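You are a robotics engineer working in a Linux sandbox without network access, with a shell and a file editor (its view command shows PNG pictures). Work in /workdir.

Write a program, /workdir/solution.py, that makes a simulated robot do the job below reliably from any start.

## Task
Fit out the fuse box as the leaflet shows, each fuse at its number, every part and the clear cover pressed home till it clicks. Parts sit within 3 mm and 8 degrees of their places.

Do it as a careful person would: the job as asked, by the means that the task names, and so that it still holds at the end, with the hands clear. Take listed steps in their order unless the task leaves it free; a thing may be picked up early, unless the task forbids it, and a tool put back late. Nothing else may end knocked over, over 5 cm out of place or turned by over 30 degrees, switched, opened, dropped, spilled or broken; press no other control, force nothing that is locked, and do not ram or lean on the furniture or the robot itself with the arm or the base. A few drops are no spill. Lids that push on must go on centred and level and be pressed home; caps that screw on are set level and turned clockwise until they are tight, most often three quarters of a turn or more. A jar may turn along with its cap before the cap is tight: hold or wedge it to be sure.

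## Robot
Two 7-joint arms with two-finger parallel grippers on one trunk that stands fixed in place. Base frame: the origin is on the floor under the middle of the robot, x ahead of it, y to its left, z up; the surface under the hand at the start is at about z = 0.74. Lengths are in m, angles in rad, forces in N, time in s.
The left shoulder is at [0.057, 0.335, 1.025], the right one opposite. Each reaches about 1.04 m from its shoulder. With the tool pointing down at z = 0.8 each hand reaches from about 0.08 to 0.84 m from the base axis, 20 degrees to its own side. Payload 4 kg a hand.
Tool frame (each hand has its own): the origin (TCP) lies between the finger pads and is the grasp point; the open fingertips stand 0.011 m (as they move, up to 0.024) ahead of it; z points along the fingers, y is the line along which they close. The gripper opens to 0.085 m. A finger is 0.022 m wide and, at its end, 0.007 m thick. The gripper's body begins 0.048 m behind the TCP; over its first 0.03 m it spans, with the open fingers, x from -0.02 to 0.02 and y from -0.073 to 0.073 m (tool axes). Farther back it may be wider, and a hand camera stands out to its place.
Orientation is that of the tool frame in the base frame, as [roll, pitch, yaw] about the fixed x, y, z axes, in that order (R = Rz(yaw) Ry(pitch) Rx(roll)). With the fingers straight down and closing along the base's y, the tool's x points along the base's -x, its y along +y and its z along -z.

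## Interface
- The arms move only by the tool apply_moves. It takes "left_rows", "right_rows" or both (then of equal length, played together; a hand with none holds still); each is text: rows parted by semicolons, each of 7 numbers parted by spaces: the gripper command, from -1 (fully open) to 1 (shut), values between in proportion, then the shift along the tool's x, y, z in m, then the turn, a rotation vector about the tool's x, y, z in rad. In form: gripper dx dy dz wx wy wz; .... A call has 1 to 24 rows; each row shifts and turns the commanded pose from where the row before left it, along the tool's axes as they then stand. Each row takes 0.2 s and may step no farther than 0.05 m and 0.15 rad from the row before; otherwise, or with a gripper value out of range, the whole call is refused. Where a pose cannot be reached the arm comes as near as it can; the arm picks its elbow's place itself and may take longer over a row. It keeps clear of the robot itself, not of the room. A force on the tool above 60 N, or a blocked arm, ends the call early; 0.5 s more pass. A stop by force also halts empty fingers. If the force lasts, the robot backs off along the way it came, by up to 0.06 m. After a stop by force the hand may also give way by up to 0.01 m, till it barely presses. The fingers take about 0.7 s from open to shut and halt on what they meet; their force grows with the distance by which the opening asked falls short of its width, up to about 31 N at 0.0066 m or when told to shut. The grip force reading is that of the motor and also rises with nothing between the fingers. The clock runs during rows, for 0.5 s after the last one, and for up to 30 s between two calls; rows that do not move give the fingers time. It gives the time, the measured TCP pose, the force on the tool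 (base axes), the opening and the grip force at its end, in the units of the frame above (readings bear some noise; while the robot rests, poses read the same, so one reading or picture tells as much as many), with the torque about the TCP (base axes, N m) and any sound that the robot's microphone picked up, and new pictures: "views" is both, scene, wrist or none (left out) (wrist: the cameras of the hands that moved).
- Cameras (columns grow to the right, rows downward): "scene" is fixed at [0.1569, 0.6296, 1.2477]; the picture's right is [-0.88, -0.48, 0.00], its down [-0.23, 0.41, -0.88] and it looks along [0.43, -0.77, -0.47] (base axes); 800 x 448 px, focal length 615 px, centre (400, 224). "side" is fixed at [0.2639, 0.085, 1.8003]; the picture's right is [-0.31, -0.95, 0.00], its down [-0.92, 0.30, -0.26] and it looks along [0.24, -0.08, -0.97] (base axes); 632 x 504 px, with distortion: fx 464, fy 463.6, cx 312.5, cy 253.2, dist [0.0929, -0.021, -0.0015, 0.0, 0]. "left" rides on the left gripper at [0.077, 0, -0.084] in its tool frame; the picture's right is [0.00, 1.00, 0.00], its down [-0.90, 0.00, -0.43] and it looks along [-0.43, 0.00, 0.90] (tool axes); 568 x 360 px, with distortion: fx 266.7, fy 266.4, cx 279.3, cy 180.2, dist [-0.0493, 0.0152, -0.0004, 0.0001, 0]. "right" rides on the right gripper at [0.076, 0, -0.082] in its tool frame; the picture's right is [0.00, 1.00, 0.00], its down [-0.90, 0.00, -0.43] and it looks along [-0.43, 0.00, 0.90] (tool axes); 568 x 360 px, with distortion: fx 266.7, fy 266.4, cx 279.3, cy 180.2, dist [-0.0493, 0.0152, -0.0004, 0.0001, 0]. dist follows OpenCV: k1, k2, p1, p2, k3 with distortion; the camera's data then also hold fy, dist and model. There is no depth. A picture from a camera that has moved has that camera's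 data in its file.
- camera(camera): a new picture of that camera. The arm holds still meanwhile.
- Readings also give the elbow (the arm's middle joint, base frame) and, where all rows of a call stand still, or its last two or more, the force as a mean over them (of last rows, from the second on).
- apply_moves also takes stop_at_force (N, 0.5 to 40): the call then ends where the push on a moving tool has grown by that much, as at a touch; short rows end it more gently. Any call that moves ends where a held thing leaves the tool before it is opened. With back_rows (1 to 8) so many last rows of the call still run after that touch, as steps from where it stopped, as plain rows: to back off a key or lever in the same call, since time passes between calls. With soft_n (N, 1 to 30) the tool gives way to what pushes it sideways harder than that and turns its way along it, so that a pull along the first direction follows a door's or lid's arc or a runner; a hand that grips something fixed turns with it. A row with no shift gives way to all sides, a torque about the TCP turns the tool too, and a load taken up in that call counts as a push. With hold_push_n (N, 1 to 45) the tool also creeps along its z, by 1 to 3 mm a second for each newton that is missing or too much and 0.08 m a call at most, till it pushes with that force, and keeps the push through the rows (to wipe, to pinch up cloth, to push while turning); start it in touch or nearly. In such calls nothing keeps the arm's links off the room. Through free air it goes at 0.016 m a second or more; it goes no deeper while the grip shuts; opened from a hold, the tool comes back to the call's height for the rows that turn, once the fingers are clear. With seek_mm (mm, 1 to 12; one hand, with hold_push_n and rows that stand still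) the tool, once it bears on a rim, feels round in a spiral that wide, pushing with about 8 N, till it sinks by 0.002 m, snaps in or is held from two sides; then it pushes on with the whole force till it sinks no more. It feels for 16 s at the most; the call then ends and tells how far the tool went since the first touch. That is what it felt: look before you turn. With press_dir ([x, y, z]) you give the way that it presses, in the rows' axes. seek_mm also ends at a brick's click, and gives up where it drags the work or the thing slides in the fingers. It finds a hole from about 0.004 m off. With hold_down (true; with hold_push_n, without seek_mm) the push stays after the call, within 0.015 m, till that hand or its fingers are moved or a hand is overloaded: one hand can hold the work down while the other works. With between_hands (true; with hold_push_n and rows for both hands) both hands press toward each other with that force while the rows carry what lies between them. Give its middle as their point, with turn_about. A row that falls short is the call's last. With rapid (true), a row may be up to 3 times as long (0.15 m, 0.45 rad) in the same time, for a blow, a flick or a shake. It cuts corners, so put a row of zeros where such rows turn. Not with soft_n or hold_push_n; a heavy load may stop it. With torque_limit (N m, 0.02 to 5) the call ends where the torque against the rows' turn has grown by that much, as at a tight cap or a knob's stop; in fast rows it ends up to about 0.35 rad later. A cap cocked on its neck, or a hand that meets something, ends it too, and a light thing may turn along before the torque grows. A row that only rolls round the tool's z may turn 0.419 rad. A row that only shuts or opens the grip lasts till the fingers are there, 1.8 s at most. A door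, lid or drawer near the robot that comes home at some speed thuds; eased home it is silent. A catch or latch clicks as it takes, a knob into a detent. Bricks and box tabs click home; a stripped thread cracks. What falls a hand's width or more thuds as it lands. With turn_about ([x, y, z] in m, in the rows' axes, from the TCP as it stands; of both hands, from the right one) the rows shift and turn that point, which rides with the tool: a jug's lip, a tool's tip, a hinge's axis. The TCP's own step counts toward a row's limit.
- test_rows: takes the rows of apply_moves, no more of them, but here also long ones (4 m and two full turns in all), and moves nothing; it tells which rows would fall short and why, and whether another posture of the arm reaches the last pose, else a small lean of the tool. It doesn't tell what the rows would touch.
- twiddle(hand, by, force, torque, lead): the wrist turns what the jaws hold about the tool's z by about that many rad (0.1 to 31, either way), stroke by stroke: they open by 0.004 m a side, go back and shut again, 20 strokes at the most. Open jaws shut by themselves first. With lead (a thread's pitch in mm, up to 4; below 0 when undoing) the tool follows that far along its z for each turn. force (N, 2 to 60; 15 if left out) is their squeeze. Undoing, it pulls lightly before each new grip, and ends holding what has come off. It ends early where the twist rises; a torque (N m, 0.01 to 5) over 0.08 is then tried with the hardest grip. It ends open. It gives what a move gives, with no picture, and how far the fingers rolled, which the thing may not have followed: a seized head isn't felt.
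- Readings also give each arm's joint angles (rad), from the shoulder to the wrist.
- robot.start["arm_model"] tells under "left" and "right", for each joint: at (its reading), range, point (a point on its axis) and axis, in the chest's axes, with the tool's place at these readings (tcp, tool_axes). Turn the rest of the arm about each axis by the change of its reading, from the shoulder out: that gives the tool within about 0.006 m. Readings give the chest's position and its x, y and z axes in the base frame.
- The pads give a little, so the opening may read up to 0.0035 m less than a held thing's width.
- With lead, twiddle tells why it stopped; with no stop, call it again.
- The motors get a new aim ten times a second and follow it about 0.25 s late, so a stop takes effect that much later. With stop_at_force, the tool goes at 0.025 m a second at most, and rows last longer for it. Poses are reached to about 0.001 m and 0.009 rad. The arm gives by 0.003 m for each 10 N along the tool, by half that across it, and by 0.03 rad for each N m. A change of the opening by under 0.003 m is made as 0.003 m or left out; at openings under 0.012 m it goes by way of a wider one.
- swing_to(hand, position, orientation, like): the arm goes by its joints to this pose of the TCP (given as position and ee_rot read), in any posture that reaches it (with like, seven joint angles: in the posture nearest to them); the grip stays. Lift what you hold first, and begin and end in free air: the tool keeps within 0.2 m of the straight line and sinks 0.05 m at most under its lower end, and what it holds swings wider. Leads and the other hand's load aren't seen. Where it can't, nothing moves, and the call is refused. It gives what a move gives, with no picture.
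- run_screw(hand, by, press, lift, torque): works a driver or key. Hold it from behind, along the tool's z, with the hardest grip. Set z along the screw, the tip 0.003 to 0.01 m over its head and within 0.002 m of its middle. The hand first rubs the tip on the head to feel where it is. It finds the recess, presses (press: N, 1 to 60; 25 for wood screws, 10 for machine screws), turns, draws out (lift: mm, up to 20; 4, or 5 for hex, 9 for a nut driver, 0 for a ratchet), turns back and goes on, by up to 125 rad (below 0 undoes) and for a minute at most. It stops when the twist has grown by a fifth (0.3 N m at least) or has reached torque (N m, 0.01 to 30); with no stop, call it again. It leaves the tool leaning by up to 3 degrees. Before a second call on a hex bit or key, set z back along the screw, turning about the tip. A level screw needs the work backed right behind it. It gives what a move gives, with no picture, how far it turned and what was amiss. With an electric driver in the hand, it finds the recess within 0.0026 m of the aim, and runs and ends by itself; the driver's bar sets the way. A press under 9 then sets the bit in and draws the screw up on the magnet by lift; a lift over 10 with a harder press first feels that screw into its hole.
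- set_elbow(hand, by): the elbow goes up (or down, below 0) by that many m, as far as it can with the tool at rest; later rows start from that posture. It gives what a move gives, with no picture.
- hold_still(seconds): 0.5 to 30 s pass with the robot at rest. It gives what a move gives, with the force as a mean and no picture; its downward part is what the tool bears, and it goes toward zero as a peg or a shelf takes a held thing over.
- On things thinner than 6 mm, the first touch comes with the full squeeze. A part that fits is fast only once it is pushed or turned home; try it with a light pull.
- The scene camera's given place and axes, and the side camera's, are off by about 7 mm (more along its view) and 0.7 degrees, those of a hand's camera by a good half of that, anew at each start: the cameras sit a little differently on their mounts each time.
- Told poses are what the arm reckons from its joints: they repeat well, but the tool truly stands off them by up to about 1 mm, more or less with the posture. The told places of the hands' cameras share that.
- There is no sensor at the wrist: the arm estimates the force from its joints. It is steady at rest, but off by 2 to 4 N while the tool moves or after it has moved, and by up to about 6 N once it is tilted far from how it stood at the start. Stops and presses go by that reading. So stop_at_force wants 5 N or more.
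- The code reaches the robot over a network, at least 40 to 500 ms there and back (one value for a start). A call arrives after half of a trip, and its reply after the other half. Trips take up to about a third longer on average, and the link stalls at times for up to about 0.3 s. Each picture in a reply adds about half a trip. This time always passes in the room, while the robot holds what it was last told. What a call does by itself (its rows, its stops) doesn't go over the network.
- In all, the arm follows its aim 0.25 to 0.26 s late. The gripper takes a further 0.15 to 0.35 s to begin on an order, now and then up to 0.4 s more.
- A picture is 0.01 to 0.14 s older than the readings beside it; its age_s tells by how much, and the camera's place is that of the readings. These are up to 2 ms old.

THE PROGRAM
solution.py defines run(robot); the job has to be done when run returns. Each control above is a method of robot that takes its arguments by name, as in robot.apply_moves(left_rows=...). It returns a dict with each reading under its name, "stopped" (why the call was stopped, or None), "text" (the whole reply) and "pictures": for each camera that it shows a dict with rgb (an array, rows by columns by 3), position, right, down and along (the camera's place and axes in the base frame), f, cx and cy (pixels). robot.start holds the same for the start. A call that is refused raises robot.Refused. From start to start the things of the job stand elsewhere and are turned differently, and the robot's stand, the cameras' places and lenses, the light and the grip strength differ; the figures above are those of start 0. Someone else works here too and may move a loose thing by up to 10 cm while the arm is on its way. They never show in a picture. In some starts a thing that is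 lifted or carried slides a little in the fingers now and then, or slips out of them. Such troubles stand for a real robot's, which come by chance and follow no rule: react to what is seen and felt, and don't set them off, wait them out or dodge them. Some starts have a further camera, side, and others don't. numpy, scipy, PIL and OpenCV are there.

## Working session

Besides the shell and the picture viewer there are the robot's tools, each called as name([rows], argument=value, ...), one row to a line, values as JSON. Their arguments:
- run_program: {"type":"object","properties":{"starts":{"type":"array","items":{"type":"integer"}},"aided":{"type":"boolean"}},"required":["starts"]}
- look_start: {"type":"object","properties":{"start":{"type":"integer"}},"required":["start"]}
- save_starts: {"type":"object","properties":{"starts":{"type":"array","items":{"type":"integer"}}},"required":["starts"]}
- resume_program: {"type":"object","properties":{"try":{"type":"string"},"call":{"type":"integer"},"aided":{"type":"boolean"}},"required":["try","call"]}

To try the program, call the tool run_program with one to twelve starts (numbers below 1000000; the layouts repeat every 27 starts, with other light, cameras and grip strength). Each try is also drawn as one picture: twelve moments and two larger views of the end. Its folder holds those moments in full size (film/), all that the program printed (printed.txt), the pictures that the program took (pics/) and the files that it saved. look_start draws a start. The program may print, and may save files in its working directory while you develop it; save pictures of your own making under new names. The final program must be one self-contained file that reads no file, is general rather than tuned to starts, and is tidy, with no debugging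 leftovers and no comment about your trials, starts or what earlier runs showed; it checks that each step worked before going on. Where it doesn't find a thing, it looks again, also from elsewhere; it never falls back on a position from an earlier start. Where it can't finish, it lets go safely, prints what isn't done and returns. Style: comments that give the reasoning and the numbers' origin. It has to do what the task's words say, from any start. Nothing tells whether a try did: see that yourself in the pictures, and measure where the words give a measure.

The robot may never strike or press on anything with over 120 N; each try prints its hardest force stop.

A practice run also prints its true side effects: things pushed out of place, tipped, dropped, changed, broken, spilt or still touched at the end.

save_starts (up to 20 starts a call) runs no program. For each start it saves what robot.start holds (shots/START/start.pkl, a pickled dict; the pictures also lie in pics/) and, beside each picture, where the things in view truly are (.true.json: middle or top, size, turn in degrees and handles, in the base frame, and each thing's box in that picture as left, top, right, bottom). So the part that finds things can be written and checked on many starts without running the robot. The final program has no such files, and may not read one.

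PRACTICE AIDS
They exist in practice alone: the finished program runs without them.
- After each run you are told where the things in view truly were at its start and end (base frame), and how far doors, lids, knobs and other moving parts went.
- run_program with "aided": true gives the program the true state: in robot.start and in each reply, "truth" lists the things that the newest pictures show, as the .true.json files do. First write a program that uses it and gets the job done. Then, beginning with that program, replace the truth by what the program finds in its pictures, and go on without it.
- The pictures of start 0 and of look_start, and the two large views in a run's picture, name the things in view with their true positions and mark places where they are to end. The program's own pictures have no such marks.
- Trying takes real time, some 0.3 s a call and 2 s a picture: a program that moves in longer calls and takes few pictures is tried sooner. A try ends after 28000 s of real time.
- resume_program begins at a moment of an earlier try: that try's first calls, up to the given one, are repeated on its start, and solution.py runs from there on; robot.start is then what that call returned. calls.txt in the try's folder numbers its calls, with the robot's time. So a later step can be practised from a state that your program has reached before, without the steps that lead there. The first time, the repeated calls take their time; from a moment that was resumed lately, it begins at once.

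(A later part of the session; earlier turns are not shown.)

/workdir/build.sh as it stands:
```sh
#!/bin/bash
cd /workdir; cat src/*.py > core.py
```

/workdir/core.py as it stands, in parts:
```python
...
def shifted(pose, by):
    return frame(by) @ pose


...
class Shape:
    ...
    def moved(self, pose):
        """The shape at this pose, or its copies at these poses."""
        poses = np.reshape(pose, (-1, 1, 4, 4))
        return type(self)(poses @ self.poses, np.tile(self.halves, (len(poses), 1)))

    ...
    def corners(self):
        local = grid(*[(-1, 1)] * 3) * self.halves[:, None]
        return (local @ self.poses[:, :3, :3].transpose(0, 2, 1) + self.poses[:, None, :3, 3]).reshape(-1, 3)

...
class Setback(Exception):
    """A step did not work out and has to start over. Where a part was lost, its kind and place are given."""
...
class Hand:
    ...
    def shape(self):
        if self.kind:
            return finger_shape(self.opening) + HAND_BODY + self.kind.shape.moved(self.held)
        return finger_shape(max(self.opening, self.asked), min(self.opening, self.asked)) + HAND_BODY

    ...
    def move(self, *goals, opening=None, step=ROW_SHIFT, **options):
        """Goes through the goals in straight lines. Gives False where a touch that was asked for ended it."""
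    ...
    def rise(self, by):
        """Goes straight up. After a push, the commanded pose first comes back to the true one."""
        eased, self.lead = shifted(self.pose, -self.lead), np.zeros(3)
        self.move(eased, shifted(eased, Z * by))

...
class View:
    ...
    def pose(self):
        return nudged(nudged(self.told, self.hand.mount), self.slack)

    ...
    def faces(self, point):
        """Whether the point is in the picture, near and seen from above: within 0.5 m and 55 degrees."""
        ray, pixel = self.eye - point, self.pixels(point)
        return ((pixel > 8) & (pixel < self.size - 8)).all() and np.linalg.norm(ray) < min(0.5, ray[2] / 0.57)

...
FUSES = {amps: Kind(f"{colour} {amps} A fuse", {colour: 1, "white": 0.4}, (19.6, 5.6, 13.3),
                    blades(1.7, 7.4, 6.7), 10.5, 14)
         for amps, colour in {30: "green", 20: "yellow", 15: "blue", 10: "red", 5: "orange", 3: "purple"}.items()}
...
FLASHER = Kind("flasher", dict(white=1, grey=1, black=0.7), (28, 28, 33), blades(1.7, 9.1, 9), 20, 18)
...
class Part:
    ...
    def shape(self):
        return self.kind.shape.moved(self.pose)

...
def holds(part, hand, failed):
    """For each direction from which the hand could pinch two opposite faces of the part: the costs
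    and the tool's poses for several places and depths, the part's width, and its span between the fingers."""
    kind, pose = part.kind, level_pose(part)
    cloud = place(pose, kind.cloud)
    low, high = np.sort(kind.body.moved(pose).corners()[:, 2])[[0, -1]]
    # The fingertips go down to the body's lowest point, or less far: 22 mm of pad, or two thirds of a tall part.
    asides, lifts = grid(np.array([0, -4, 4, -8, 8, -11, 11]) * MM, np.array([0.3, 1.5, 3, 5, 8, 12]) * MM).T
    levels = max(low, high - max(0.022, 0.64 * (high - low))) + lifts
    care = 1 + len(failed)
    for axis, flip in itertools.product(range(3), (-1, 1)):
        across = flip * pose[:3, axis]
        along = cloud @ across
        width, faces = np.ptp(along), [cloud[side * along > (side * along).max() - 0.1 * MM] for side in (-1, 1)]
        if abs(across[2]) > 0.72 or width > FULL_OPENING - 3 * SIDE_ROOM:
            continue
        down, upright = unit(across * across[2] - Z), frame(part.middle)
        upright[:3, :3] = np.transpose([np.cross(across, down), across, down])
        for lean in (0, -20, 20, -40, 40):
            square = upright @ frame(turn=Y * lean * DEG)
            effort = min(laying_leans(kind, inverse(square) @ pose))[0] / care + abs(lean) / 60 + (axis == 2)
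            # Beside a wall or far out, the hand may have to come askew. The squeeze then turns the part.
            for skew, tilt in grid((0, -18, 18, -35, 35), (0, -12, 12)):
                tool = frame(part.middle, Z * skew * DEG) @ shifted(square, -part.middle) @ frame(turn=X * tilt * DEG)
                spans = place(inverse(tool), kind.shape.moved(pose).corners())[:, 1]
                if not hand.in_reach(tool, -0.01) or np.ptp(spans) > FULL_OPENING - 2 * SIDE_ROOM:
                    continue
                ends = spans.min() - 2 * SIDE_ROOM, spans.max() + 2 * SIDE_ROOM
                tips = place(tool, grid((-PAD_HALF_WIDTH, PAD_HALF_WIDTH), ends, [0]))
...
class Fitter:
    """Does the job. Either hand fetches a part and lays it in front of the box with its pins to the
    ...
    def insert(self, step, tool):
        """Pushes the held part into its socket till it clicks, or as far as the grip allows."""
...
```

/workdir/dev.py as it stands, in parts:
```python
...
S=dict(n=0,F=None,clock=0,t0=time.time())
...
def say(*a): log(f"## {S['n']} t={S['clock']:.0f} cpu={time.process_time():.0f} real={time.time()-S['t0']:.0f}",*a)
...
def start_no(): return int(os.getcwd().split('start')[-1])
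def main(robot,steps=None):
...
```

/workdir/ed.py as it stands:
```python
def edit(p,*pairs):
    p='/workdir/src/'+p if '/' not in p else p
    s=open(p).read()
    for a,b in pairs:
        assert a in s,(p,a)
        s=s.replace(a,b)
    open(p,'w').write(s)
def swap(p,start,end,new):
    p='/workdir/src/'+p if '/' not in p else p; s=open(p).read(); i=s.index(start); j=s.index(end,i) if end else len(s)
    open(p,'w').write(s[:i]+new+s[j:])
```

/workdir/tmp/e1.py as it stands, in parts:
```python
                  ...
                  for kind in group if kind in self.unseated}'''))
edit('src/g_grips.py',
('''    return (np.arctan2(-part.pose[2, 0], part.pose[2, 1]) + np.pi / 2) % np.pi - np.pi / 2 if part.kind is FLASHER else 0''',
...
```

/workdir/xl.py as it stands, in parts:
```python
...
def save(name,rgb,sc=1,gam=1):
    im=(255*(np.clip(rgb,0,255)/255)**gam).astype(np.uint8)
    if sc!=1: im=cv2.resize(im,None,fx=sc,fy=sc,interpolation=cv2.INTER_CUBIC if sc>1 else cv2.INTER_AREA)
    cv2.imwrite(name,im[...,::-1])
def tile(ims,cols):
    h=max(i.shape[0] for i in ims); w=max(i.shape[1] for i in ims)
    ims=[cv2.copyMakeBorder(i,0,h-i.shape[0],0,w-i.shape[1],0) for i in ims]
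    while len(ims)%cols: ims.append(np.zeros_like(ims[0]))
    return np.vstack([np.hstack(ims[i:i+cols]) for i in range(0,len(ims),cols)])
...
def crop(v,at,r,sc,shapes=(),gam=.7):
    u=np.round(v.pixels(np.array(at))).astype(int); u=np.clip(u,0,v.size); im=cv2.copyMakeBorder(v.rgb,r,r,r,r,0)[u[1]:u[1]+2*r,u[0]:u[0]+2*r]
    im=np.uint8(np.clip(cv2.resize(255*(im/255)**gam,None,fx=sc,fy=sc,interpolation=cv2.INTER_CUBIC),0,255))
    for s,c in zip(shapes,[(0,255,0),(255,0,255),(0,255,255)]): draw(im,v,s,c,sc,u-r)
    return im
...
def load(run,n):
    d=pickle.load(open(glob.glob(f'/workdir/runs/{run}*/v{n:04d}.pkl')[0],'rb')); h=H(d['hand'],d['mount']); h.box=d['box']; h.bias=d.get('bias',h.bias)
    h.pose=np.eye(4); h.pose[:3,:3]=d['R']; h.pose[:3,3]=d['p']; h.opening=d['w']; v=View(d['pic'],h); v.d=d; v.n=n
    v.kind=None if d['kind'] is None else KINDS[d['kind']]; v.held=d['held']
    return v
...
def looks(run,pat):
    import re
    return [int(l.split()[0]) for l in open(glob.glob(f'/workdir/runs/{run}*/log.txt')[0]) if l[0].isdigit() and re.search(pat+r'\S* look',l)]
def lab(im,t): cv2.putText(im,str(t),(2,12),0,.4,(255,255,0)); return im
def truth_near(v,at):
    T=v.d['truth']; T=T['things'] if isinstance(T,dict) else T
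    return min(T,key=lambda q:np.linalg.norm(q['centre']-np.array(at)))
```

```bash
cd /workdir && python - <<'E'
from ed import edit
edit('src/g_grips.py',("""    care = 1 + len(failed)
""","""    care = 1 + len(failed)
    # Squeezed between its top and the tips of its blades, a fuse that is not quite level may shoot away.
    risks = 0, 0, 4 if kind in FUSES.values() and not part.lies_free else 1
"""),("abs(lean) / 60 + (axis == 2)","abs(lean) / 60 + risks[axis]"))
E
./build.sh; python tmp/unused.py; awk 'length>120' core.py
cat > tmp/exp_lean.py <<'E'
import sys; sys.path.insert(0,'/workdir')
import dev
from core import *
_fr=Fitter.first_reached
left=[3]
def fr(self,hand,options):
    r=_fr(self,hand,options)
    if r is not None and hand.kind is FLASHER and len(options[0])==3 and left[0]:
        left[0]-=1; rng=dev.S.setdefault('rng',np.random.default_rng(dev.start_no()))
        P=hand.pose@hand.held; low=FLASHER.shape.moved(P).corners()[:,2].min()
        hand.move(shifted(hand.pose,(-rng.uniform(.005,.04),0,0)))
        hand.move(shifted(hand.pose,Z*(self.bench.table+rng.uniform(.001,.008)-low)),step=.01)
        dev.say('DROP flasher'); at=(hand.pose@hand.held)[:3,3]; hand.kind=hand.held=None
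        hand.move(opening=.07); hand.rise(.06)
        raise Setback('dropped on purpose',(FLASHER,at))
    return r
Fitter.first_reached=fr
def run(robot):
    dev.S['cap']=800
    dev.main(robot,[4])
E
cp tmp/exp_lean.py solution.py
```

```text
def run
always given spot_box near
1568 121         if part.kind is FLASHER and cant(FLASHER, part.pose) < 30 * DE
        if part.kind is FLASHER and cant(FLASHER, part.pose) < 30 * DEG:    # its blades show from that end and the sides
```

run_program(starts=[1609,1610,1611,1612,1613,1614], aided=true)

```text
start 1609: the program ran to its end; ended at 697 s after 392 calls; force stops 0; side effects: none; picture: runs/049_start1609/film.png
truly, at the start (base frame, m): green thirty amp fuse middle [0.631, 0.217, 0.743], turned -156.0 degrees; blue fifteen amp fuse middle [0.489, 0.066, 0.743], turned -58.0 degrees; red ten amp fuse middle [0.519, -0.023, 0.743], turned 8.0 degrees; orange five amp fuse middle [0.404, 0.239, 0.743], turned 137.0 degrees; yellow twenty amp fuse middle [0.578, 0.12, 0.757], turned -90.0 degrees; red ten amp fuse middle [0.39, 0.195, 0.743], turned 22.0 degrees; purple three amp fuse middle [0.648, 0.18, 0.743], turned 61.0 degrees; blue fifteen amp fuse middle [0.741, 0.321, 0.743], turned 119.0 degrees; black relay middle [0.437, -0.298, 0.747], turned 14.0 degrees; white relay middle [0.521, -0.135, 0.747], turned -56.0 degrees; white relay middle [0.515, -0.526, 0.747], turned 13.0 degrees; black relay middle [0.72, -0.334, 0.747], turned 24.0 degrees; round flasher middle [0.731, -0.505, 0.754], turned 97.0 degrees; brown diode middle [0.596, -0.604, 0.745], turned -91.0 degrees; blue igniter middle [0.469, -0.238, 0.752], turned 76.0 degrees; clear fuse cover middle [0.731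, 0.163, 0.753], turned -94.0 degrees
truly, at the end (base frame, m): green thirty amp fuse middle [0.631, 0.217, 0.743], turned -156.0 degrees; blue fifteen amp fuse middle [0.489, 0.066, 0.743], turned -58.0 degrees; red ten amp fuse middle [0.519, -0.023, 0.743], turned 8.0 degrees; orange five amp fuse middle [0.404, 0.239, 0.743], turned 137.0 degrees; yellow twenty amp fuse middle [0.578, 0.12, 0.757], turned -90.0 degrees; red ten amp fuse middle [0.39, 0.195, 0.743], turned 22.0 degrees; purple three amp fuse middle [0.648, 0.18, 0.743], turned 61.0 degrees; blue fifteen amp fuse middle [0.741, 0.321, 0.743], turned 119.0 degrees; black relay middle [0.437, -0.298, 0.747], turned 14.0 degrees; white relay middle [0.521, -0.135, 0.747], turned -56.0 degrees; white relay middle [0.515, -0.526, 0.747], turned 13.0 degrees; black relay middle [0.72, -0.334, 0.747], turned 24.0 degrees; round flasher middle [0.665, -0.162, 0.786], turned -92.0 degrees; brown diode middle [0.596, -0.604, 0.745], turned -91.0 degrees; blue igniter middle [0.469, -0.238, 0.752], turned 76.0 degrees; clear fuse cover middle [0.731, 0.163, 0.753], turned -94.0 degrees

start 1610: the program ran to its end; ended at 589 s after 368 calls; force stops 0; side effects: none; picture: runs/049_start1610/film.png
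truly, at the start (base frame, m): green thirty amp fuse middle [0.628, 0.2, 0.757], turned -90.0 degrees; blue fifteen amp fuse middle [0.569, 0.17, 0.743], turned 136.0 degrees; red ten amp fuse middle [0.705, 0.151, 0.743], turned -12.0 degrees; orange five amp fuse middle [0.415, 0.307, 0.743], turned -112.0 degrees; yellow twenty amp fuse middle [0.449, 0.076, 0.743], turned 29.0 degrees; red ten amp fuse middle [0.461, 0.164, 0.743], turned 97.0 degrees; purple three amp fuse middle [0.628, 0.16, 0.757], turned -90.0 degrees; blue fifteen amp fuse middle [0.697, 0.195, 0.743], turned -156.0 degrees; black relay middle [0.469, -0.06, 0.747], turned -112.0 degrees; white relay middle [0.446, -0.453, 0.747], turned -30.0 degrees; white relay middle [0.686, -0.223, 0.747], turned 97.0 degrees; black relay middle [0.366, -0.515, 0.747], turned -142.0 degrees; round flasher middle [0.727, -0.392, 0.754], turned 138.0 degrees; brown diode middle [0.435, -0.158, 0.745], turned -122.0 degrees; blue igniter middle [0.577, -0.351, 0.752], turned -4.0 degrees; clear fuse cover middle [0.845, 0.157, 0.753], turned 34.0 degrees
truly, at the end (base frame, m): green thirty amp fuse middle [0.628, 0.2, 0.757], turned -90.0 degrees; blue fifteen amp fuse middle [0.569, 0.17, 0.743], turned 136.0 degrees; red ten amp fuse middle [0.705, 0.151, 0.743], turned -12.0 degrees; orange five amp fuse middle [0.415, 0.307, 0.743], turned -112.0 degrees; yellow twenty amp fuse middle [0.449, 0.076, 0.743], turned 29.0 degrees; red ten amp fuse middle [0.461, 0.164, 0.743], turned 97.0 degrees; purple three amp fuse middle [0.628, 0.16, 0.757], turned -90.0 degrees; blue fifteen amp fuse middle [0.697, 0.195, 0.743], turned -156.0 degrees; black relay middle [0.469, -0.06, 0.747], turned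 -112.0 degrees; white relay middle [0.446, -0.453, 0.747], turned -30.0 degrees; white relay middle [0.686, -0.223, 0.747], turned 97.0 degrees; black relay middle [0.366, -0.515, 0.747], turned -142.0 degrees; round flasher middle [0.615, -0.162, 0.786], turned 91.0 degrees; brown diode middle [0.437, -0.16, 0.745], turned 36.0 degrees; blue igniter middle [0.577, -0.351, 0.752], turned -4.0 degrees; clear fuse cover middle [0.845, 0.157, 0.753], turned 34.0 degrees

start 1611: the program ran to its end; ended at 644 s after 370 calls; force stops 0; side effects: none; picture: runs/049_start1611/film.png
truly, at the start (base frame, m): green thirty amp fuse middle [0.636, 0.177, 0.743], turned 178.0 degrees; blue fifteen amp fuse middle [0.439, 0.105, 0.743], turned -70.0 degrees; red ten amp fuse middle [0.705, 0.123, 0.743], turned 73.0 degrees; orange five amp fuse middle [0.458, 0.153, 0.743], turned -9.0 degrees; yellow twenty amp fuse middle [0.445, -0.008, 0.743], turned 68.0 degrees; red ten amp fuse middle [0.578, 0.25, 0.757], turned -90.0 degrees; purple three amp fuse middle [0.525, 0.172, 0.743], turned -152.0 degrees; blue fifteen amp fuse middle [0.678, 0.29, 0.757], turned -90.0 degrees; black relay middle [0.595, -0.565, 0.747], turned 175.0 degrees; white relay middle [0.761, -0.129, 0.747], turned 142.0 degrees; white relay middle [0.794, -0.316, 0.747], turned -173.0 degrees; black relay middle [0.583, -0.247, 0.747], turned -147.0 degrees; round flasher middle [0.518, 0.011, 0.754], turned 33.0 degrees; brown diode middle [0.724, -0.309, 0.745], turned -87.0 degrees; blue igniter middle [0.464, -0.15, 0.752], turned 18.0 degrees; clear fuse cover middle [0.771, 0.067, 0.753], turned -107.0 degrees
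truly, at the end (base frame, m): green thirty amp fuse middle [0.636, 0.177, 0.743], turned 178.0 degrees; blue fifteen amp fuse middle [0.439, 0.105, 0.743], turned -70.0 degrees; red ten amp fuse middle [0.705, 0.123, 0.743], turned 73.0 degrees; orange five amp fuse middle [0.458, 0.153, 0.743], turned -9.0 degrees; yellow twenty amp fuse middle [0.445, -0.008, 0.743], turned 68.0 degrees; purple three amp fuse middle [0.525, 0.172, 0.743], turned -152.0 degrees; blue fifteen amp fuse middle [0.678, 0.29, 0.757], turned -90.0 degrees; black relay middle [0.595, -0.565, 0.747], turned 175.0 degrees; white relay middle [0.761, -0.129, 0.747], turned 142.0 degrees; white relay middle [0.794, -0.316, 0.747], turned -173.0 degrees; black relay middle [0.583, -0.247, 0.747], turned -147.0 degrees; round flasher middle [0.665, -0.112, 0.786], turned -90.0 degrees; brown diode middle [0.724, -0.309, 0.745], turned -87.0 degrees; blue igniter middle [0.465, -0.157, 0.752], turned 20.0 degrees; clear fuse cover middle [0.771, 0.067, 0.753], turned -107.0 degrees

start 1612: the program ran to its end; ended at 603 s after 359 calls; force stops 0; side effects: none; picture: runs/049_start1612/film.png
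truly, at the start (base frame, m): green thirty amp fuse middle [0.689, 0.324, 0.743], turned 105.0 degrees; blue fifteen amp fuse middle [0.528, 0.26, 0.757], turned -90.0 degrees; red ten amp fuse middle [0.702, 0.161, 0.743], turned 66.0 degrees; orange five amp fuse middle [0.356, 0.303, 0.743], turned -172.0 degrees; yellow twenty amp fuse middle [0.372, 0.087, 0.743], turned -118.0 degrees; red ten amp fuse middle [0.41, 0.235, 0.743], turned 140.0 degrees; purple three amp fuse middle [0.687, 0.245, 0.743], turned 62.0 degrees; blue fifteen amp fuse middle [0.679, 0.378, 0.743], turned 161.0 degrees; black relay middle [0.593, -0.295, 0.747], turned 91.0 degrees; white relay middle [0.448, -0.277, 0.747], turned 177.0 degrees; white relay middle [0.735, -0.213, 0.747], turned 77.0 degrees; black relay middle [0.433, -0.414, 0.747], turned -64.0 degrees; round flasher middle [0.349, -0.316, 0.754], turned 61.0 degrees; brown diode middle [0.377, -0.081, 0.745], turned -172.0 degrees; blue igniter middle [0.775, -0.303, 0.752], turned -174.0 degrees; clear fuse cover middle [0.787, 0.278, 0.753], turned -161.0 degrees
truly, at the end (base frame, m): green thirty amp fuse middle [0.689, 0.324, 0.743], turned 105.0 degrees; blue fifteen amp fuse middle [0.528, 0.26, 0.757], turned -90.0 degrees; red ten amp fuse middle [0.702, 0.161, 0.743], turned 66.0 degrees; orange five amp fuse middle [0.356, 0.303, 0.743], turned -172.0 degrees; yellow twenty amp fuse middle [0.372, 0.087, 0.743], turned -118.0 degrees; red ten amp fuse middle [0.41, 0.235, 0.743], turned 140.0 degrees; purple three amp fuse middle [0.687, 0.245, 0.743], turned 62.0 degrees; blue fifteen amp fuse middle [0.679, 0.378, 0.743], turned 161.0 degrees; black relay middle [0.593, -0.295, 0.747],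 turned 91.0 degrees; white relay middle [0.448, -0.277, 0.747], turned 177.0 degrees; white relay middle [0.735, -0.213, 0.747], turned 77.0 degrees; black relay middle [0.433, -0.414, 0.747], turned -64.0 degrees; round flasher middle [0.615, -0.062, 0.786], turned -86.0 degrees; brown diode middle [0.377, -0.081, 0.745], turned -172.0 degrees; blue igniter middle [0.775, -0.303, 0.752], turned -174.0 degrees; clear fuse cover middle [0.787, 0.278, 0.753], turned -161.0 degrees

start 1613: the program ran to its end; ended at 625 s after 379 calls; force stops 0; side effects: none; picture: runs/049_start1613/film.png
truly, at the start (base frame, m): green thirty amp fuse middle [0.678, 0.3, 0.757], turned -90.0 degrees; blue fifteen amp fuse middle [0.467, 0.28, 0.743], turned 64.0 degrees; red ten amp fuse middle [0.749, 0.166, 0.743], turned 23.0 degrees; orange five amp fuse middle [0.524, 0.298, 0.743], turned -75.0 degrees; yellow twenty amp fuse middle [0.441, 0.175, 0.743], turned -55.0 degrees; red ten amp fuse middle [0.415, 0.305, 0.743], turned 10.0 degrees; purple three amp fuse middle [0.631, 0.344, 0.743], turned 171.0 degrees; blue fifteen amp fuse middle [0.592, 0.451, 0.743], turned 113.0 degrees; black relay middle [0.753, -0.109, 0.747], turned 109.0 degrees; white relay middle [0.742, -0.385, 0.747], turned 114.0 degrees; white relay middle [0.602, -0.21, 0.747], turned -48.0 degrees; black relay middle [0.455, -0.454, 0.747], turned 162.0 degrees; round flasher middle [0.705, -0.221, 0.757], turned -32.0 degrees; brown diode middle [0.432, -0.099, 0.745], turned -113.0 degrees; blue igniter middle [0.474, -0.248, 0.752], turned -83.0 degrees; clear fuse cover middle [0.767, 0.291, 0.753], turned 94.0 degrees
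truly, at the end (base frame, m): green thirty amp fuse middle [0.678, 0.3, 0.757], turned -90.0 degrees; blue fifteen amp fuse middle [0.467, 0.28, 0.743], turned 64.0 degrees; red ten amp fuse middle [0.749, 0.166, 0.743], turned 23.0 degrees; orange five amp fuse middle [0.524, 0.298, 0.743], turned -75.0 degrees; yellow twenty amp fuse middle [0.441, 0.175, 0.743], turned -55.0 degrees; red ten amp fuse middle [0.415, 0.305, 0.743], turned 10.0 degrees; purple three amp fuse middle [0.631, 0.344, 0.743], turned 171.0 degrees; blue fifteen amp fuse middle [0.592, 0.451, 0.743], turned 113.0 degrees; black relay middle [0.753, -0.109, 0.747], turned 109.0 degrees; white relay middle [0.742, -0.385, 0.747], turned 114.0 degrees; white relay middle [0.602, -0.21, 0.747], turned -48.0 degrees; black relay middle [0.455, -0.454, 0.747], turned 162.0 degrees; round flasher middle [0.665, -0.062, 0.786], turned -90.0 degrees; brown diode middle [0.432, -0.099, 0.745], turned -113.0 degrees; blue igniter middle [0.474, -0.248, 0.752], turned -83.0 degrees; clear fuse cover middle [0.767, 0.291, 0.753], turned 94.0 degrees

start 1614: the program ran to its end; ended at 786 s after 502 calls; force stops 0; side effects: none; picture: runs/049_start1614/film.png
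truly, at the start (base frame, m): green thirty amp fuse middle [0.628, 0.25, 0.757], turned -90.0 degrees; blue fifteen amp fuse middle [0.391, 0.224, 0.743], turned -26.0 degrees; red ten amp fuse middle [0.702, 0.124, 0.743], turned 167.0 degrees; orange five amp fuse middle [0.583, 0.387, 0.743], turned 153.0 degrees; yellow twenty amp fuse middle [0.593, 0.142, 0.743], turned -28.0 degrees; red ten amp fuse middle [0.418, 0.285, 0.743], turned -119.0 degrees; purple three amp fuse middle [0.628, 0.21, 0.757], turned -90.0 degrees; blue fifteen amp fuse middle [0.675, 0.275, 0.743], turned 161.0 degrees; black relay middle [0.582, -0.262, 0.747], turned 79.0 degrees; white relay middle [0.424, -0.151, 0.747], turned -48.0 degrees; white relay middle [0.513, -0.258, 0.747], turned -11.0 degrees; black relay middle [0.698, -0.305, 0.747], turned 96.0 degrees; round flasher middle [0.721, -0.097, 0.754], turned -95.0 degrees; brown diode middle [0.374, -0.413, 0.745], turned -149.0 degrees; blue igniter middle [0.609, -0.503, 0.755], turned -90.0 degrees; clear fuse cover middle [0.825, 0.23, 0.753], turned 162.0 degrees
truly, at the end (base frame, m): green thirty amp fuse middle [0.628, 0.25, 0.757], turned -90.0 degrees; blue fifteen amp fuse middle [0.391, 0.224, 0.743], turned -26.0 degrees; red ten amp fuse middle [0.702, 0.124, 0.743], turned 167.0 degrees; orange five amp fuse middle [0.583, 0.387, 0.743], turned 153.0 degrees; yellow twenty amp fuse middle [0.593, 0.142, 0.743], turned -28.0 degrees; red ten amp fuse middle [0.418, 0.285, 0.743], turned -119.0 degrees; purple three amp fuse middle [0.628, 0.21, 0.757], turned -90.0 degrees; blue fifteen amp fuse middle [0.675, 0.275, 0.743], turned 161.0 degrees; black relay middle [0.582, -0.262, 0.747],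 turned 79.0 degrees; white relay middle [0.424, -0.151, 0.747], turned -48.0 degrees; white relay middle [0.513, -0.258, 0.747], turned -11.0 degrees; black relay middle [0.698, -0.305, 0.747], turned 96.0 degrees; round flasher middle [0.615, -0.112, 0.786], turned -87.0 degrees; brown diode middle [0.374, -0.413, 0.745], turned -149.0 degrees; blue igniter middle [0.609, -0.503, 0.755], turned -90.0 degrees; clear fuse cover middle [0.825, 0.23, 0.753], turned 162.0 degrees
```

```bash
cd /workdir; for s in 1609 1610 1611 1612 1613 1614; do echo == $s; grep -E "^##|inspected.*flasher|new flasher|track.*flasher|chosen" runs/049_start$s/log.txt | sed -n '/DROP/,$p' | cut -c1-130 | grep -v "track\|chosen" ; done
```

```text
== 1609
## 173 t=305 cpu=54 real=392 DROP flasher
## 175 t=308 cpu=54 real=395 flasher: dropped on purpose
   new flasher [ 471.6 -133.8  753.9] flat head 180 cant 1 q 0.91 cr 0 roll -5
   new flasher [ 521.1 -137.8  761.9] free head -107 cant 58 q 0.81 cr 0 roll 0
   new flasher [ 436.7 -288.5  756.5] free head -95 cant 90 q 0.74 cr 0 roll 0
   inspected flasher -> flasher [ 471.2 -133.4  753.9] flat head -180 cant 4 q 0.87 cr 0 roll -1
   new flasher [405.7 114.1 753.8] flat head -6 cant 0 q 0.93 cr 0 roll -9
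   inspected flasher -> flasher [405.8 113.5 753.8] flat head -5 cant 0 q 0.87 cr 0 roll -6
## 233 t=411 cpu=70 real=510 DROP flasher
## 235 t=414 cpu=70 real=512 flasher: dropped on purpose
   new flasher [ 464.3 -133.9  753.9] flat head -175 cant 2 q 0.90 cr 0 roll -23
   new flasher [ 515.1 -130.9  761.9] free head 8 cant 58 q 0.78 cr 0 roll 0
   new flasher [ 436.1 -289.3  756.5] free head -72 cant 90 q 0.73 cr 0 roll 0
   inspected flasher -> flasher [ 464.5 -133.4  753.9] flat head -177 cant 1 q 0.89 cr 0 roll 3
   new flasher [398.8 112.5 753.8] flat head -4 cant 0 q 0.92 cr 0 roll -3
   inspected flasher -> flasher [398.8 112.7 753.8] flat head -4 cant 1 q 0.87 cr 0 roll -47
   inspected flasher -> flasher [412.6 111.7 753.8] flat head -5 cant 1 q 0.87 cr 0 roll 6
## 312 t=552 cpu=92 real=660 DROP flasher
## 314 t=555 cpu=92 real=663 flasher: dropped on purpose
   new flasher [ 468.1 -134.9  753.9] flat head 174 cant 0 q 0.90 cr 0 roll -9
   new flasher [ 520.6 -138.   761.9] free head -105 cant 58 q 0.81 cr 0 roll 0
   new flasher [ 436.6 -290.1  756.5] free head -55 cant 90 q 0.75 cr 0 roll 0
   inspected flasher -> flasher [ 468.1 -134.8  753.9] flat head 173 cant 0 q 0.88 cr 0 roll -2
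   new flasher [466.6 174.2 753.8] flat head -15 cant 0 q 0.94 cr 0 roll -21
   inspected flasher -> flasher [466.5 173.4 753.8] flat head -13 cant 2 q 0.87 cr 0 roll -13
## 390 t=694 cpu=111 real=808 flasher is home
## 390 t=694 cpu=111 real=808 Not fitted: black relay, white relay, white relay, black relay, igniter, diode, green 30 A fuse, blu
## 392 t=697 cpu=111 real=811 end
== 1610
## 154 t=237 cpu=48 real=323 DROP flasher
## 156 t=240 cpu=48 real=327 flasher: dropped on purpose
   new flasher [ 444.9 -207.4  753.9] flat head -21 cant 1 q 0.87 cr 0 roll 23
   inspected flasher -> flasher [ 445.8 -207.3  753.9] flat head -18 cant 1 q 0.86 cr 0 roll -42
   inspected flasher -> flasher [ 453.  -210.8  753.9] flat head -21 cant 6 q 0.88 cr 0 roll -17
## 204 t=322 cpu=63 real=433 DROP flasher
## 206 t=326 cpu=63 real=438 flasher: dropped on purpose
   new flasher [ 678.4 -223.4  753.8] free head -163 cant 12 q 0.75 cr 1 roll -27
   new flasher [ 395.3 -167.7  753.9] flat head -103 cant 1 q 0.86 cr 0 roll -61
   new flasher [464.8 -67.6 753.7] free head -29 cant 21 q 0.70 cr 0 roll -38
   inspected flasher -> flasher [ 395.6 -168.4  753.9] flat head -101 cant 1 q 0.86 cr 0 roll -50
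   new flasher [395.7 192.2 753.7] flat head -16 cant 7 q 0.89 cr 0 roll 41
   new flasher [212.2 216.3 756.2] down head -179 cant 90 q 0.74 cr 0 roll 0
   inspected flasher -> flasher [395.7 193.  753.7] flat head -15 cant 4 q 0.86 cr 0 roll -59
   inspected flasher -> flasher [407.5 189.9 753.7] flat head -14 cant 3 q 0.84 cr 0 roll -9
## 290 t=471 cpu=88 real=596 DROP flasher
## 292 t=474 cpu=88 real=598 flasher: dropped on purpose
   new flasher [ 400.  -133.9  753.8] flat head 171 cant 3 q 0.80 cr 0 roll -33
   inspected flasher -> black relay [470.2 -56.5 747.2] flat head 157 cant 0 q 0.87 cr 0
   inspected flasher -> flasher [ 399.  -134.5  753.8] flat head -177 cant 1 q 0.88 cr 0 roll -15
   new flasher [380.1 193.3 753.7] flat head -14 cant 1 q 0.90 cr 0 roll 19
   inspected flasher -> flasher [380.3 193.4 753.7] flat head -15 cant 1 q 0.87 cr 0 roll 12
## 365 t=584 cpu=109 real=732 flasher is home
## 365 t=584 cpu=109 real=732 Not fitted: black relay, white relay, white relay, black relay, igniter, diode, green 30 A fuse, blu
## 368 t=589 cpu=109 real=736 end
== 1611
## 155 t=256 cpu=52 real=332 DROP flasher
## 157 t=259 cpu=52 real=335 flasher: dropped on purpose
   new flasher [476.2 -83.6 753.1] flat head -178 cant 0 q 0.90 cr 0 roll -8
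   inspected flasher -> flasher [476.1 -82.9 753.1] flat head -178 cant 1 q 0.88 cr 0 roll 11
   new flasher [388.2 202.8 753.1] flat head -14 cant 1 q 0.88 cr 0 roll 11
   inspected flasher -> flasher [388.3 203.1 753.1] flat head -15 cant 1 q 0.86 cr 0 roll 12
## 218 t=373 cpu=73 real=464 DROP flasher
## 220 t=377 cpu=73 real=466 flasher: dropped on purpose
   new flasher [ 436.3 -102.1  753.1] flat head -172 cant 1 q 0.87 cr 0 roll 36
   inspected flasher -> flasher [ 436.5 -102.5  753.1] flat head -169 cant 1 q 0.85 cr 0 roll 52
   new flasher [367.3 203.4 753.1] flat head -15 cant 1 q 0.90 cr 0 roll 17
   inspected flasher -> flasher [368.  204.4 753.1] flat head -14 cant 4 q 0.88 cr 0 roll 59
   inspected flasher -> flasher [356.7 206.3 753.1] flat head -14 cant 4 q 0.89 cr 0 roll 5
## 297 t=516 cpu=97 real=611 DROP flasher
## 299 t=519 cpu=97 real=614 flasher: dropped on purpose
   new flasher [482.6 -84.4 753.1] flat head 173 cant 1 q 0.90 cr 0 roll 12
   new flasher [ 744.8 -128.6  761.1] free head -74 cant 58 q 0.85 cr 0 roll 0
   new flasher [ 576.  -235.7  755.7] free head -49 cant 90 q 0.85 cr 0 roll -0
   inspected flasher -> flasher [482.4 -84.7 753.1] flat head 174 cant 0 q 0.88 cr 0 roll -1
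   new flasher [369.9 122.2 753.1] flat head -7 cant 2 q 0.92 cr 0 roll 49
   inspected flasher -> flasher [370.5 122.5 753.1] flat head -6 cant 0 q 0.88 cr 0 roll 10
## 368 t=640 cpu=118 real=744 flasher is home
## 368 t=640 cpu=118 real=744 Not fitted: black relay, white relay, white relay, black relay, igniter, diode, green 30 A fuse, blu
## 370 t=644 cpu=118 real=747 end
== 1612
## 157 t=246 cpu=55 real=338 DROP flasher
## 159 t=249 cpu=55 real=341 flasher: dropped on purpose
   new flasher [427.1 -32.1 753.9] flat head -178 cant 2 q 0.87 cr 0 roll -12
   inspected flasher -> flasher [426.4 -31.9 753.9] flat head -173 cant 5 q 0.88 cr 0 roll 10
   new flasher [416.8 152.7 753.9] flat head -15 cant 6 q 0.92 cr 0 roll 29
   inspected flasher -> flasher [417.9 153.7 753.9] flat head -14 cant 1 q 0.88 cr 0 roll 11
## 221 t=365 cpu=75 real=483 DROP flasher
## 223 t=368 cpu=75 real=485 flasher: dropped on purpose
   new flasher [411.6 -34.1 753.9] flat head 180 cant 1 q 0.89 cr 0 roll -18
   inspected flasher -> flasher [411.2 -34.5 753.9] flat head -179 cant 0 q 0.88 cr 0 roll 0
   new flasher [438.6 152.  753.9] flat head -17 cant 3 q 0.90 cr 0 roll 9
   inspected flasher -> flasher [439.2 152.7 753.9] flat head -15 cant 4 q 0.89 cr 0 roll 12
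## 283 t=476 cpu=94 real=597 DROP flasher
## 285 t=479 cpu=94 real=599 flasher: dropped on purpose
   new flasher [409.7 -33.8 753.9] flat head 180 cant 2 q 0.91 cr 0 roll -10
   inspected flasher -> flasher [409.9 -34.2 753.9] flat head -179 cant 2 q 0.88 cr 0 roll 1
   new flasher [435.6  71.5 753.9] flat head -21 cant 11 q 0.95 cr 0 roll -0
   inspected flasher -> flasher [436.5  72.8 753.9] flat head -14 cant 0 q 0.89 cr 0 roll -6
## 357 t=600 cpu=112 real=735 flasher is home
## 357 t=600 cpu=112 real=735 Not fitted: black relay, white relay, white relay, black relay, igniter, diode, green 30 A fuse, blu
## 359 t=602 cpu=112 real=737 end
== 1613
## 159 t=240 cpu=55 real=335 DROP flasher
## 161 t=243 cpu=56 real=338 flasher: dropped on purpose
   inspected flasher -> None
   new flasher [456.9 -34.7 753.1] flat head 177 cant 1 q 0.88 cr 0 roll -11
   inspected flasher -> flasher [456.2 -34.9 753.1] flat head 177 cant 2 q 0.88 cr 0 roll -4
   new flasher [446.   74.  753.1] flat head -13 cant 0 q 0.93 cr 0 roll -12
   inspected flasher -> flasher [445.6  73.4 753.1] flat head -14 cant 0 q 0.86 cr 0 roll -9
## 223 t=342 cpu=80 real=461 DROP flasher
## 225 t=344 cpu=80 real=464 flasher: dropped on purpose
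   new flasher [476.2 -35.3 753.1] flat head -179 cant 1 q 0.88 cr 0 roll -8
   new flasher [ 732.8 -108.6  755.6] free head -115 cant 90 q 0.82 cr 0 roll 0
   inspected flasher -> flasher [475.8 -34.9 753.1] flat head -179 cant 3 q 0.88 cr 0 roll -1
   new flasher [465.3  92.  753.1] flat head -13 cant 4 q 0.92 cr 0 roll 2
   inspected flasher -> flasher [465.3  93.1 753.1] flat head -14 cant 2 q 0.88 cr 0 roll -1
## 287 t=460 cpu=99 real=581 DROP flasher
## 289 t=463 cpu=99 real=584 flasher: dropped on purpose
   inspected flasher -> black relay [ 753.7 -112.8  746.6] flat head 18 cant 0 q 0.87 cr 0
   new flasher [465.5 -34.9 753.1] flat head 177 cant 1 q 0.89 cr 0 roll -8
   inspected flasher -> flasher [464.9 -35.2 753.1] flat head 176 cant 0 q 0.88 cr 0 roll -1
   new flasher [469.1  91.5 753.1] flat head -17 cant 6 q 0.90 cr 0 roll -76
   inspected flasher -> flasher [469.3  91.4 753.1] flat head -15 cant 3 q 0.88 cr 0 roll 14
## 376 t=619 cpu=124 real=757 flasher is home
## 376 t=619 cpu=124 real=757 Not fitted: black relay, white relay, white relay, black relay, igniter, diode, green 30 A fuse, blu
## 379 t=625 cpu=125 real=761 end
== 1614
## 156 t=233 cpu=47 real=323 DROP flasher
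## 158 t=237 cpu=47 real=326 flasher: dropped on purpose
   new flasher [ 420.7 -119.   761.6] free head -171 cant 58 q 0.69 cr 0 roll 0
   new flasher [ 507.7 -248.7  761.7] free head -123 cant 58 q 0.85 cr 0 roll 0
   new flasher [ 419.8 -113.6  765.2] up head 25 cant 90 q 0.74 cr 0 roll 1
   inspected flasher -> white relay [ 421.8 -148.2  747.2] flat head -138 cant 0 q 0.82 cr 0
   new flasher [ 565.1 -260.4  756.2] free head -87 cant 90 q 0.76 cr 0 roll 0
   inspected flasher -> black relay [ 582.8 -266.9  747.2] flat head -9 cant 0 q 0.89 cr 0
   new flasher [ 510.3 -256.1  753.7] free head -98 cant 17 q 0.77 cr 1 roll 71
   inspected flasher -> white relay [ 509.8 -257.7  747.2] flat head -104 cant 0 q 0.91 cr 1
   new flasher [ 693.2 -297.7  753.8] free head -153 cant 16 q 0.70 cr 0 roll 61
   inspected flasher -> black relay [ 698.1 -309.8  747.3] flat head 6 cant 0 q 0.78 cr 0
   new flasher [776.2 246.4 753.7] free head -20 cant 2 q 0.75 cr 0 roll 2
   inspected flasher -> cover [824.6 230.4 753.2] up head 72 cant 0 q 0.86 cr 0
   inspected flasher -> flasher [ 420.  -111.6  765.2] up head -104 cant 90 q 0.66 cr 0 roll 0
   new flasher [418.9 123.2 753.7] flat head -13 cant 3 q 0.88 cr 0 roll 2
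   inspected flasher -> flasher [419.  123.8 753.7] flat head -15 cant 3 q 0.87 cr 0 roll -9
## 369 t=569 cpu=121 real=725 DROP flasher
## 371 t=572 cpu=121 real=727 flasher: dropped on purpose
   new flasher [421.2 -83.5 753.7] flat head -178 cant 1 q 0.84 cr 0 roll 7
   inspected flasher -> flasher [420.6 -82.7 753.7] flat head -178 cant 1 q 0.88 cr 0 roll 5
   new flasher [424.2 123.  753.7] flat head -16 cant 1 q 0.90 cr 0 roll 17
   inspected flasher -> flasher [424.5 121.6 753.7] flat head -16 cant 2 q 0.86 cr 0 roll 18
## 430 t=670 cpu=140 real=838 DROP flasher
## 432 t=673 cpu=140 real=840 flasher: dropped on purpose
   new flasher [414.6 -83.5 753.7] flat head -180 cant 1 q 0.86 cr 0 roll -7
   inspected flasher -> flasher [412.8 -83.6 753.7] flat head -179 cant 1 q 0.87 cr 0 roll -7
   new flasher [416.4 122.3 753.7] flat head -14 cant 4 q 0.91 cr 0 roll 11
   inspected flasher -> flasher [416.2 122.8 753.7] flat head -14 cant 1 q 0.86 cr 0 roll -7
## 500 t=782 cpu=161 real=956 flasher is home
## 500 t=782 cpu=161 real=956 Not fitted: black relay, white relay, white relay, black relay, igniter, diode, green 30 A fuse, blu
## 502 t=786 cpu=161 real=959 end
```

```bash
cd /workdir && for s in 1609 1610 1611 1612 1613 1614; do echo == $s; awk '/put_in/{exit} /new /' runs/049_start$s/log.txt | grep -E "relay|flasher|cover" | cut -c1-100; done; sed -n '/DROP/,$p' runs/049_start1614/log.txt | grep -n -E "inspected flasher -> flasher|inspect look|chosen|fetch/take" | sed -n 14,40p | cut -c1-150
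cat > tmp/f6.py <<'E'
from xl import *
run='049_start1614'; ims=[]
for n in looks(run,'(inspect|approach)'):
    if 158<n<330:
        v=load(run,n); t=truth_near(v,(.42,-.112,.76))
        if 'flasher' in t['name'] and v.faces(t['centre']) and np.linalg.norm(v.eye-t['centre'])<.2 and t['centre'][1]<0:
            print(n,t['centre']*1e3,t.get('tilt')); ims.append(lab(crop(v,t['centre'],50,2),n))
save('tmp/a.png',tile(ims,5))
E
python tmp/f6.py
```

```text
== 1609
   new cover [731.1 162.5 753.3] up head -4 cant 0 q 0.92 cr 0
   new flasher [ 733.9 -504.6  754.2] flat head 99 cant 2 q 0.85 cr 0 roll 26
   new white relay [ 518.6 -132.3  747.4] flat head -146 cant 0 q 0.93 cr 0
   new white relay [ 510.8 -527.   747.7] flat head -78 cant 0 q 0.93 cr 0
   new black relay [ 716.2 -336.6  747.6] flat head -67 cant 0 q 0.85 cr 1
   new black relay [ 433.6 -299.5  747.5] flat head -76 cant 0 q 0.82 cr 0
== 1610
   new cover [844.8 156.2 753.2] up head 124 cant 0 q 0.90 cr 0
   new flasher [ 724.7 -389.8  754. ] flat head -132 cant 2 q 0.85 cr 0 roll 1
   new white relay [ 442.  -451.6  747.7] flat head -118 cant 0 q 0.94 cr 0
   new black relay [470.2 -56.9 747.2] flat head 157 cant 0 q 0.84 cr 0
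   new white relay [ 686.  -226.   747.3] flat head 7 cant 0 q 0.92 cr 0
   new black relay [ 368.5 -513.1  747.8] flat head 129 cant 0 q 0.77 cr 0
== 1611
   new cover [772.   67.4 752.6] up head 163 cant 0 q 0.89 cr 0
   new white relay [ 764.  -131.   746.7] flat head 52 cant 0 q 0.92 cr 0
   new white relay [ 798.6 -315.7  746.7] flat head 98 cant 0 q 0.91 cr 0
   new black relay [ 586.  -245.2  746.7] flat head 123 cant 0 q 0.86 cr 0
   new black relay [ 599.1 -565.4  746.8] flat head 86 cant 0 q 0.85 cr 0
   new flasher [521.2  11.4 753.1] flat head 121 cant 0 q 0.90 cr 0 roll -3
== 1612
   new cover [786.8 278.4 753.4] up head 109 cant 0 q 0.91 cr 0
   new white relay [ 734.  -217.5  747.6] flat head -13 cant 0 q 0.94 cr 0
   new flasher [ 350.3 -312.9  754.2] flat head 152 cant 0 q 0.82 cr 0 roll -8
   new black relay [ 430.4 -410.9  747.8] flat head -155 cant 0 q 0.83 cr 0
   new white relay [ 450.9 -277.2  747.6] flat head 88 cant 0 q 0.92 cr 0
   new black relay [ 592.5 -298.7  747.7] flat head -0 cant 0 q 0.83 cr 1
== 1613
   new cover [767.2 290.3 752.6] up head 4 cant 0 q 0.94 cr 0
   new white relay [ 599.6 -207.   746.6] flat head -139 cant 0 q 0.93 cr 1
   new white relay [ 743.8 -388.1  746.6] flat head 25 cant 0 q 0.93 cr 0
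   new flasher [ 707.4 -217.1  753.1] flat head 140 cant 1 q 0.86 cr 1 roll -82
   new black relay [ 754.7 -113.   746.6] flat head 19 cant 0 q 0.80 cr 0
   new black relay [ 458.8 -455.2  746.7] flat head 72 cant 0 q 0.80 cr 0
== 1614
   new cover [825.9 230.6 753.2] up head 72 cant 0 q 0.89 cr 0
   new white relay [ 422.9 -149.   747.2] flat head -136 cant 0 q 0.94 cr 0
   new flasher [ 722.1 -101.4  753.8] flat head -4 cant 1 q 0.83 cr 0 roll 1
   new white relay [ 510.5 -257.8  747.2] flat head -102 cant 0 q 0.92 cr 1
   new black relay [ 582.7 -267.   747.2] flat head -9 cant 0 q 0.83 cr 0
   new black relay [ 698.5 -309.4  747.3] flat head 4 cant 0 q 0.77 cr 0
65:229 put_in/locate/inspect look 
67:232 put_in/locate/inspect look 
121:319 put_in/locate/inspect look 
124:323 put_in/locate/inspect look 
126:326 put_in/locate/inspect look 
127:   inspected flasher -> flasher [ 420.  -111.6  765.2] up head -104 cant 90 q 0.66 cr 0 roll 0
135:   chosen axis 1 off 0 lean 40 tilt 0 open 40 tiplow 760.9 aside 0 at [ 415.8 -128.   785.3]
138:334 509s put_in/fetch/take r 1 [ 414.8 -127.7  780.7] w27.7 F [-0.  0.  4.]   
139:335 511s put_in/fetch/take/draw_up r 5 11 [ 414.8 -128.1  792.6] w27.7 F [-1. -1.  1.]   
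140:336 512s put_in/fetch/take/draw_up/rise r 2 [ 415.1 -128.3  825.1] w27.7 F [1. 1. 1.]   
151:348 put_in/locate/inspect look 
153:351 put_in/locate/inspect look 
156:355 put_in/locate/inspect look 
157:   inspected flasher -> flasher [419.  123.8 753.7] flat head -15 cant 3 q 0.87 cr 0 roll -9
162:   chosen axis 0 off 0 lean 60 tilt -0 open 40 tiplow 740.3 aside 3 at [414.2 104.7 761.1]
182:380 put_in/locate/inspect look 
186:385 put_in/locate/inspect look 
189:389 put_in/locate/inspect look 
190:   inspected flasher -> flasher [420.6 -82.7 753.7] flat head -178 cant 1 q 0.88 cr 0 roll 5
197:   chosen axis 2 off 0 lean 1 tilt 1 open 54 tiplow 748.2 aside -0 at [421.2 -86.8 769.2]
200:396 618s put_in/fetch/take r 1 [421.6 -87.9 764.4] w41.2 F [1. 1. 3.]   
201:397 619s put_in/fetch/take/draw_up r 5 11 [421.2 -87.9 776.1] w41.2 F [0. 0. 0.]   
202:398 620s put_in/fetch/take/draw_up/rise r 2 [420.6 -87.3 810. ] w41.2 F [-1. -1.  2.]   
212:409 put_in/locate/inspect look 
214:412 put_in/locate/inspect look 
216:415 put_in/locate/inspect look 
217:   inspected flasher -> flasher [424.5 121.6 753.7] flat head -16 cant 2 q 0.86 cr 0 roll 18Traceback (most recent call last):
  File "/workdir/tmp/f6.py", line 7, in <module>
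    print(n,t['centre']*1e3,t.get('tilt')); ims.append(lab(crop(v,t['centre'],50,2),n))
            ~~~~~~~~~~~^~~~
TypeError: can't multiply sequence by non-int of type 'float'
```

```bash
cd /workdir && sed -i "s/t\['centre'\]\*1e3/np.array(t['centre'])*1e3/; s/v.faces(t\['centre'\])/v.faces(np.array(t['centre']))/; s/<.2 and/<.35 and/; s/(inspect|approach)/(inspect|approach|survey_view)/" tmp/f6.py && python tmp/f6.py; sed -n '/DROP/,$p' runs/049_start1614/log.txt | sed -n 1,40p | cut -c1-130
```

```text
162 [ 418. -112.  761.] 0
166 [ 418. -112.  761.] 0
170 [ 418. -112.  761.] 0
173 [ 418. -112.  761.] 0
176 [ 418. -112.  761.] 0
188 [ 418. -112.  761.] 0
201 [ 418. -112.  761.] 0
204 [ 418. -112.  761.] 0
319 [ 418. -112.  761.] 0
323 [ 418. -112.  761.] 0
326 [ 418. -112.  761.] 0
## 156 t=233 cpu=47 real=323 DROP flasher
157 235s put_in/insert r 1 [ 420.9 -119.9  786.4] w70.0 F [0. 2. 2.]   
158 237s put_in/insert/rise r 3 [ 420.6 -119.7  846.6] w70.0 F [-0.  1.  1.]   
## 158 t=237 cpu=47 real=326 flasher: dropped on purpose
160 241s put_in/locate/survey_view r 16 [ 420.2 -137.9  911.3] w85.1 F [-0.  0.  2.]   [-0.6  0.7 -1.2  2.   0.3  0.7  0.2] el 1.3
161 242s put_in/locate/survey_view r 5 [ 419.  -143.6  933. ] w85.1 F [-1. -2.  0.]   [-0.7  0.8 -1.4  2.   0.5  0.8  0.7] el 1.34
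162 put_in/locate/survey_view look 
   new flasher [ 420.7 -119.   761.6] free head -171 cant 58 q 0.69 cr 0 roll 0
   new flasher [ 507.7 -248.7  761.7] free head -123 cant 58 q 0.85 cr 0 roll 0
164 249s put_in/locate/inspect r 16 [ 420.9 -136.4  865.2] w85.1 F [-1.  0.  2.]   [-0.1  0.5 -0.5  2.   0.   0.6 -1.1] el 1.40
165 251s put_in/locate/inspect r 6 [ 420.  -134.8  840.3] w85.1 F [0. 0. 2.]   [ 0.2  0.5 -0.2  2.  -0.2  0.6 -1.8] el 1.40
166 put_in/locate/inspect look 
168 255s put_in/locate/inspect r 16 [ 420.  -111.3  839.6] w85.1 F [1. 1. 2.]   [ 0.2  0.7 -0.6  1.8  0.6  0.9 -0.4] el 1.36
169 257s put_in/locate/inspect r 6 [ 420.9 -105.2  839.3] w85.1 F [-0.  0.  5.]   [ 0.2  0.8 -0.8  1.8  0.7  1.1  0.3] el 1.33
170 put_in/locate/inspect look 
172 260s put_in/locate/inspect r 11 [ 435.5 -118.1  839.2] w85.1 F [ 0. -0.  3.]   [ 0.1  0.7 -0.5  1.7  0.3  1.  -0.7] el 1.35
173 put_in/locate/inspect look 
   gone flasher [ 507.7 -248.7  761.7] free head -123 cant 58 q 0.85 cr 0 roll 0
   new flasher [ 419.8 -113.6  765.2] up head 25 cant 90 q 0.74 cr 0 roll 1
   inspected flasher -> white relay [ 421.8 -148.2  747.2] flat head -138 cant 0 q 0.82 cr 0
175 275s put_in/locate/survey_view r 12 [ 360.4 -232.5  932.7] w85.1 F [-1.  2.  1.]   [-1.1  0.7 -1.5  2.1  0.4  0.8  1. ] el 1.3
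176 put_in/locate/survey_view look 
   new flasher [ 565.1 -260.4  756.2] free head -87 cant 90 q 0.76 cr 0 roll 0
178 279s put_in/locate/inspect r 5 [ 564.2 -292.2  829. ] w85.1 F [-2. -0.  3.]   [-0.8  1.1 -1.1  1.6  0.6  1.   1.2] el 1.22
179 put_in/locate/inspect look 
181 281s put_in/locate/inspect r 5 [ 565.9 -245.6  832.9] w85.1 F [ 1. -1.  3.]   [-0.2  0.9 -0.8  1.5  0.8  1.2  0.7] el 1.29
182 put_in/locate/inspect look 
184 284s put_in/locate/inspect r 11 [ 578.9 -260.4  833.8] w85.1 F [ 2. -2.  3.]   [-0.1  0.9 -0.5  1.3  0.4  1.2 -0.4] el 1.29
185 put_in/locate/inspect look 
   inspected flasher -> black relay [ 582.8 -266.9  747.2] flat head -9 cant 0 q 0.89 cr 0
187 295s put_in/locate/survey_view r 12 [ 480.3 -231.7  933.3] w85.1 F [-1. -0.  1.]   [-0.8  0.8 -1.3  1.8  0.5  1.   1. ] el 1.3
188 put_in/locate/survey_view look 
   new flasher [ 510.3 -256.1  753.7] free head -98 cant 17 q 0.77 cr 1 roll 71
190 299s put_in/locate/inspect r 12 [ 524.8 -255.2  831.1] w85.1 F [-1. -2.  5.]   [-0.2  0.8 -0.5  1.5  0.4  1.1 -0.5] el 1.32
191 put_in/locate/inspect look 
193 302s put_in/locate/inspect r 11 [ 510.2 -271.3  832.4] w85.1 F [2. 1. 3.]   [-0.1  0.6 -0.2  1.8 -0.1  0.7 -1.6] el 1.37
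194 put_in/locate/inspect look 
196 304s put_in/locate/inspect r 6 [ 520.6 -266.4  831. ] w85.1 F [-1.  1.  1.]   [-0.2  0.7 -0.4  1.6  0.1  1.  -1. ] el 1.34
197 put_in/locate/inspect look 
   inspected flasher -> white relay [ 509.8 -257.7  747.2] flat head -104 cant 0 q 0.91 cr 1
```

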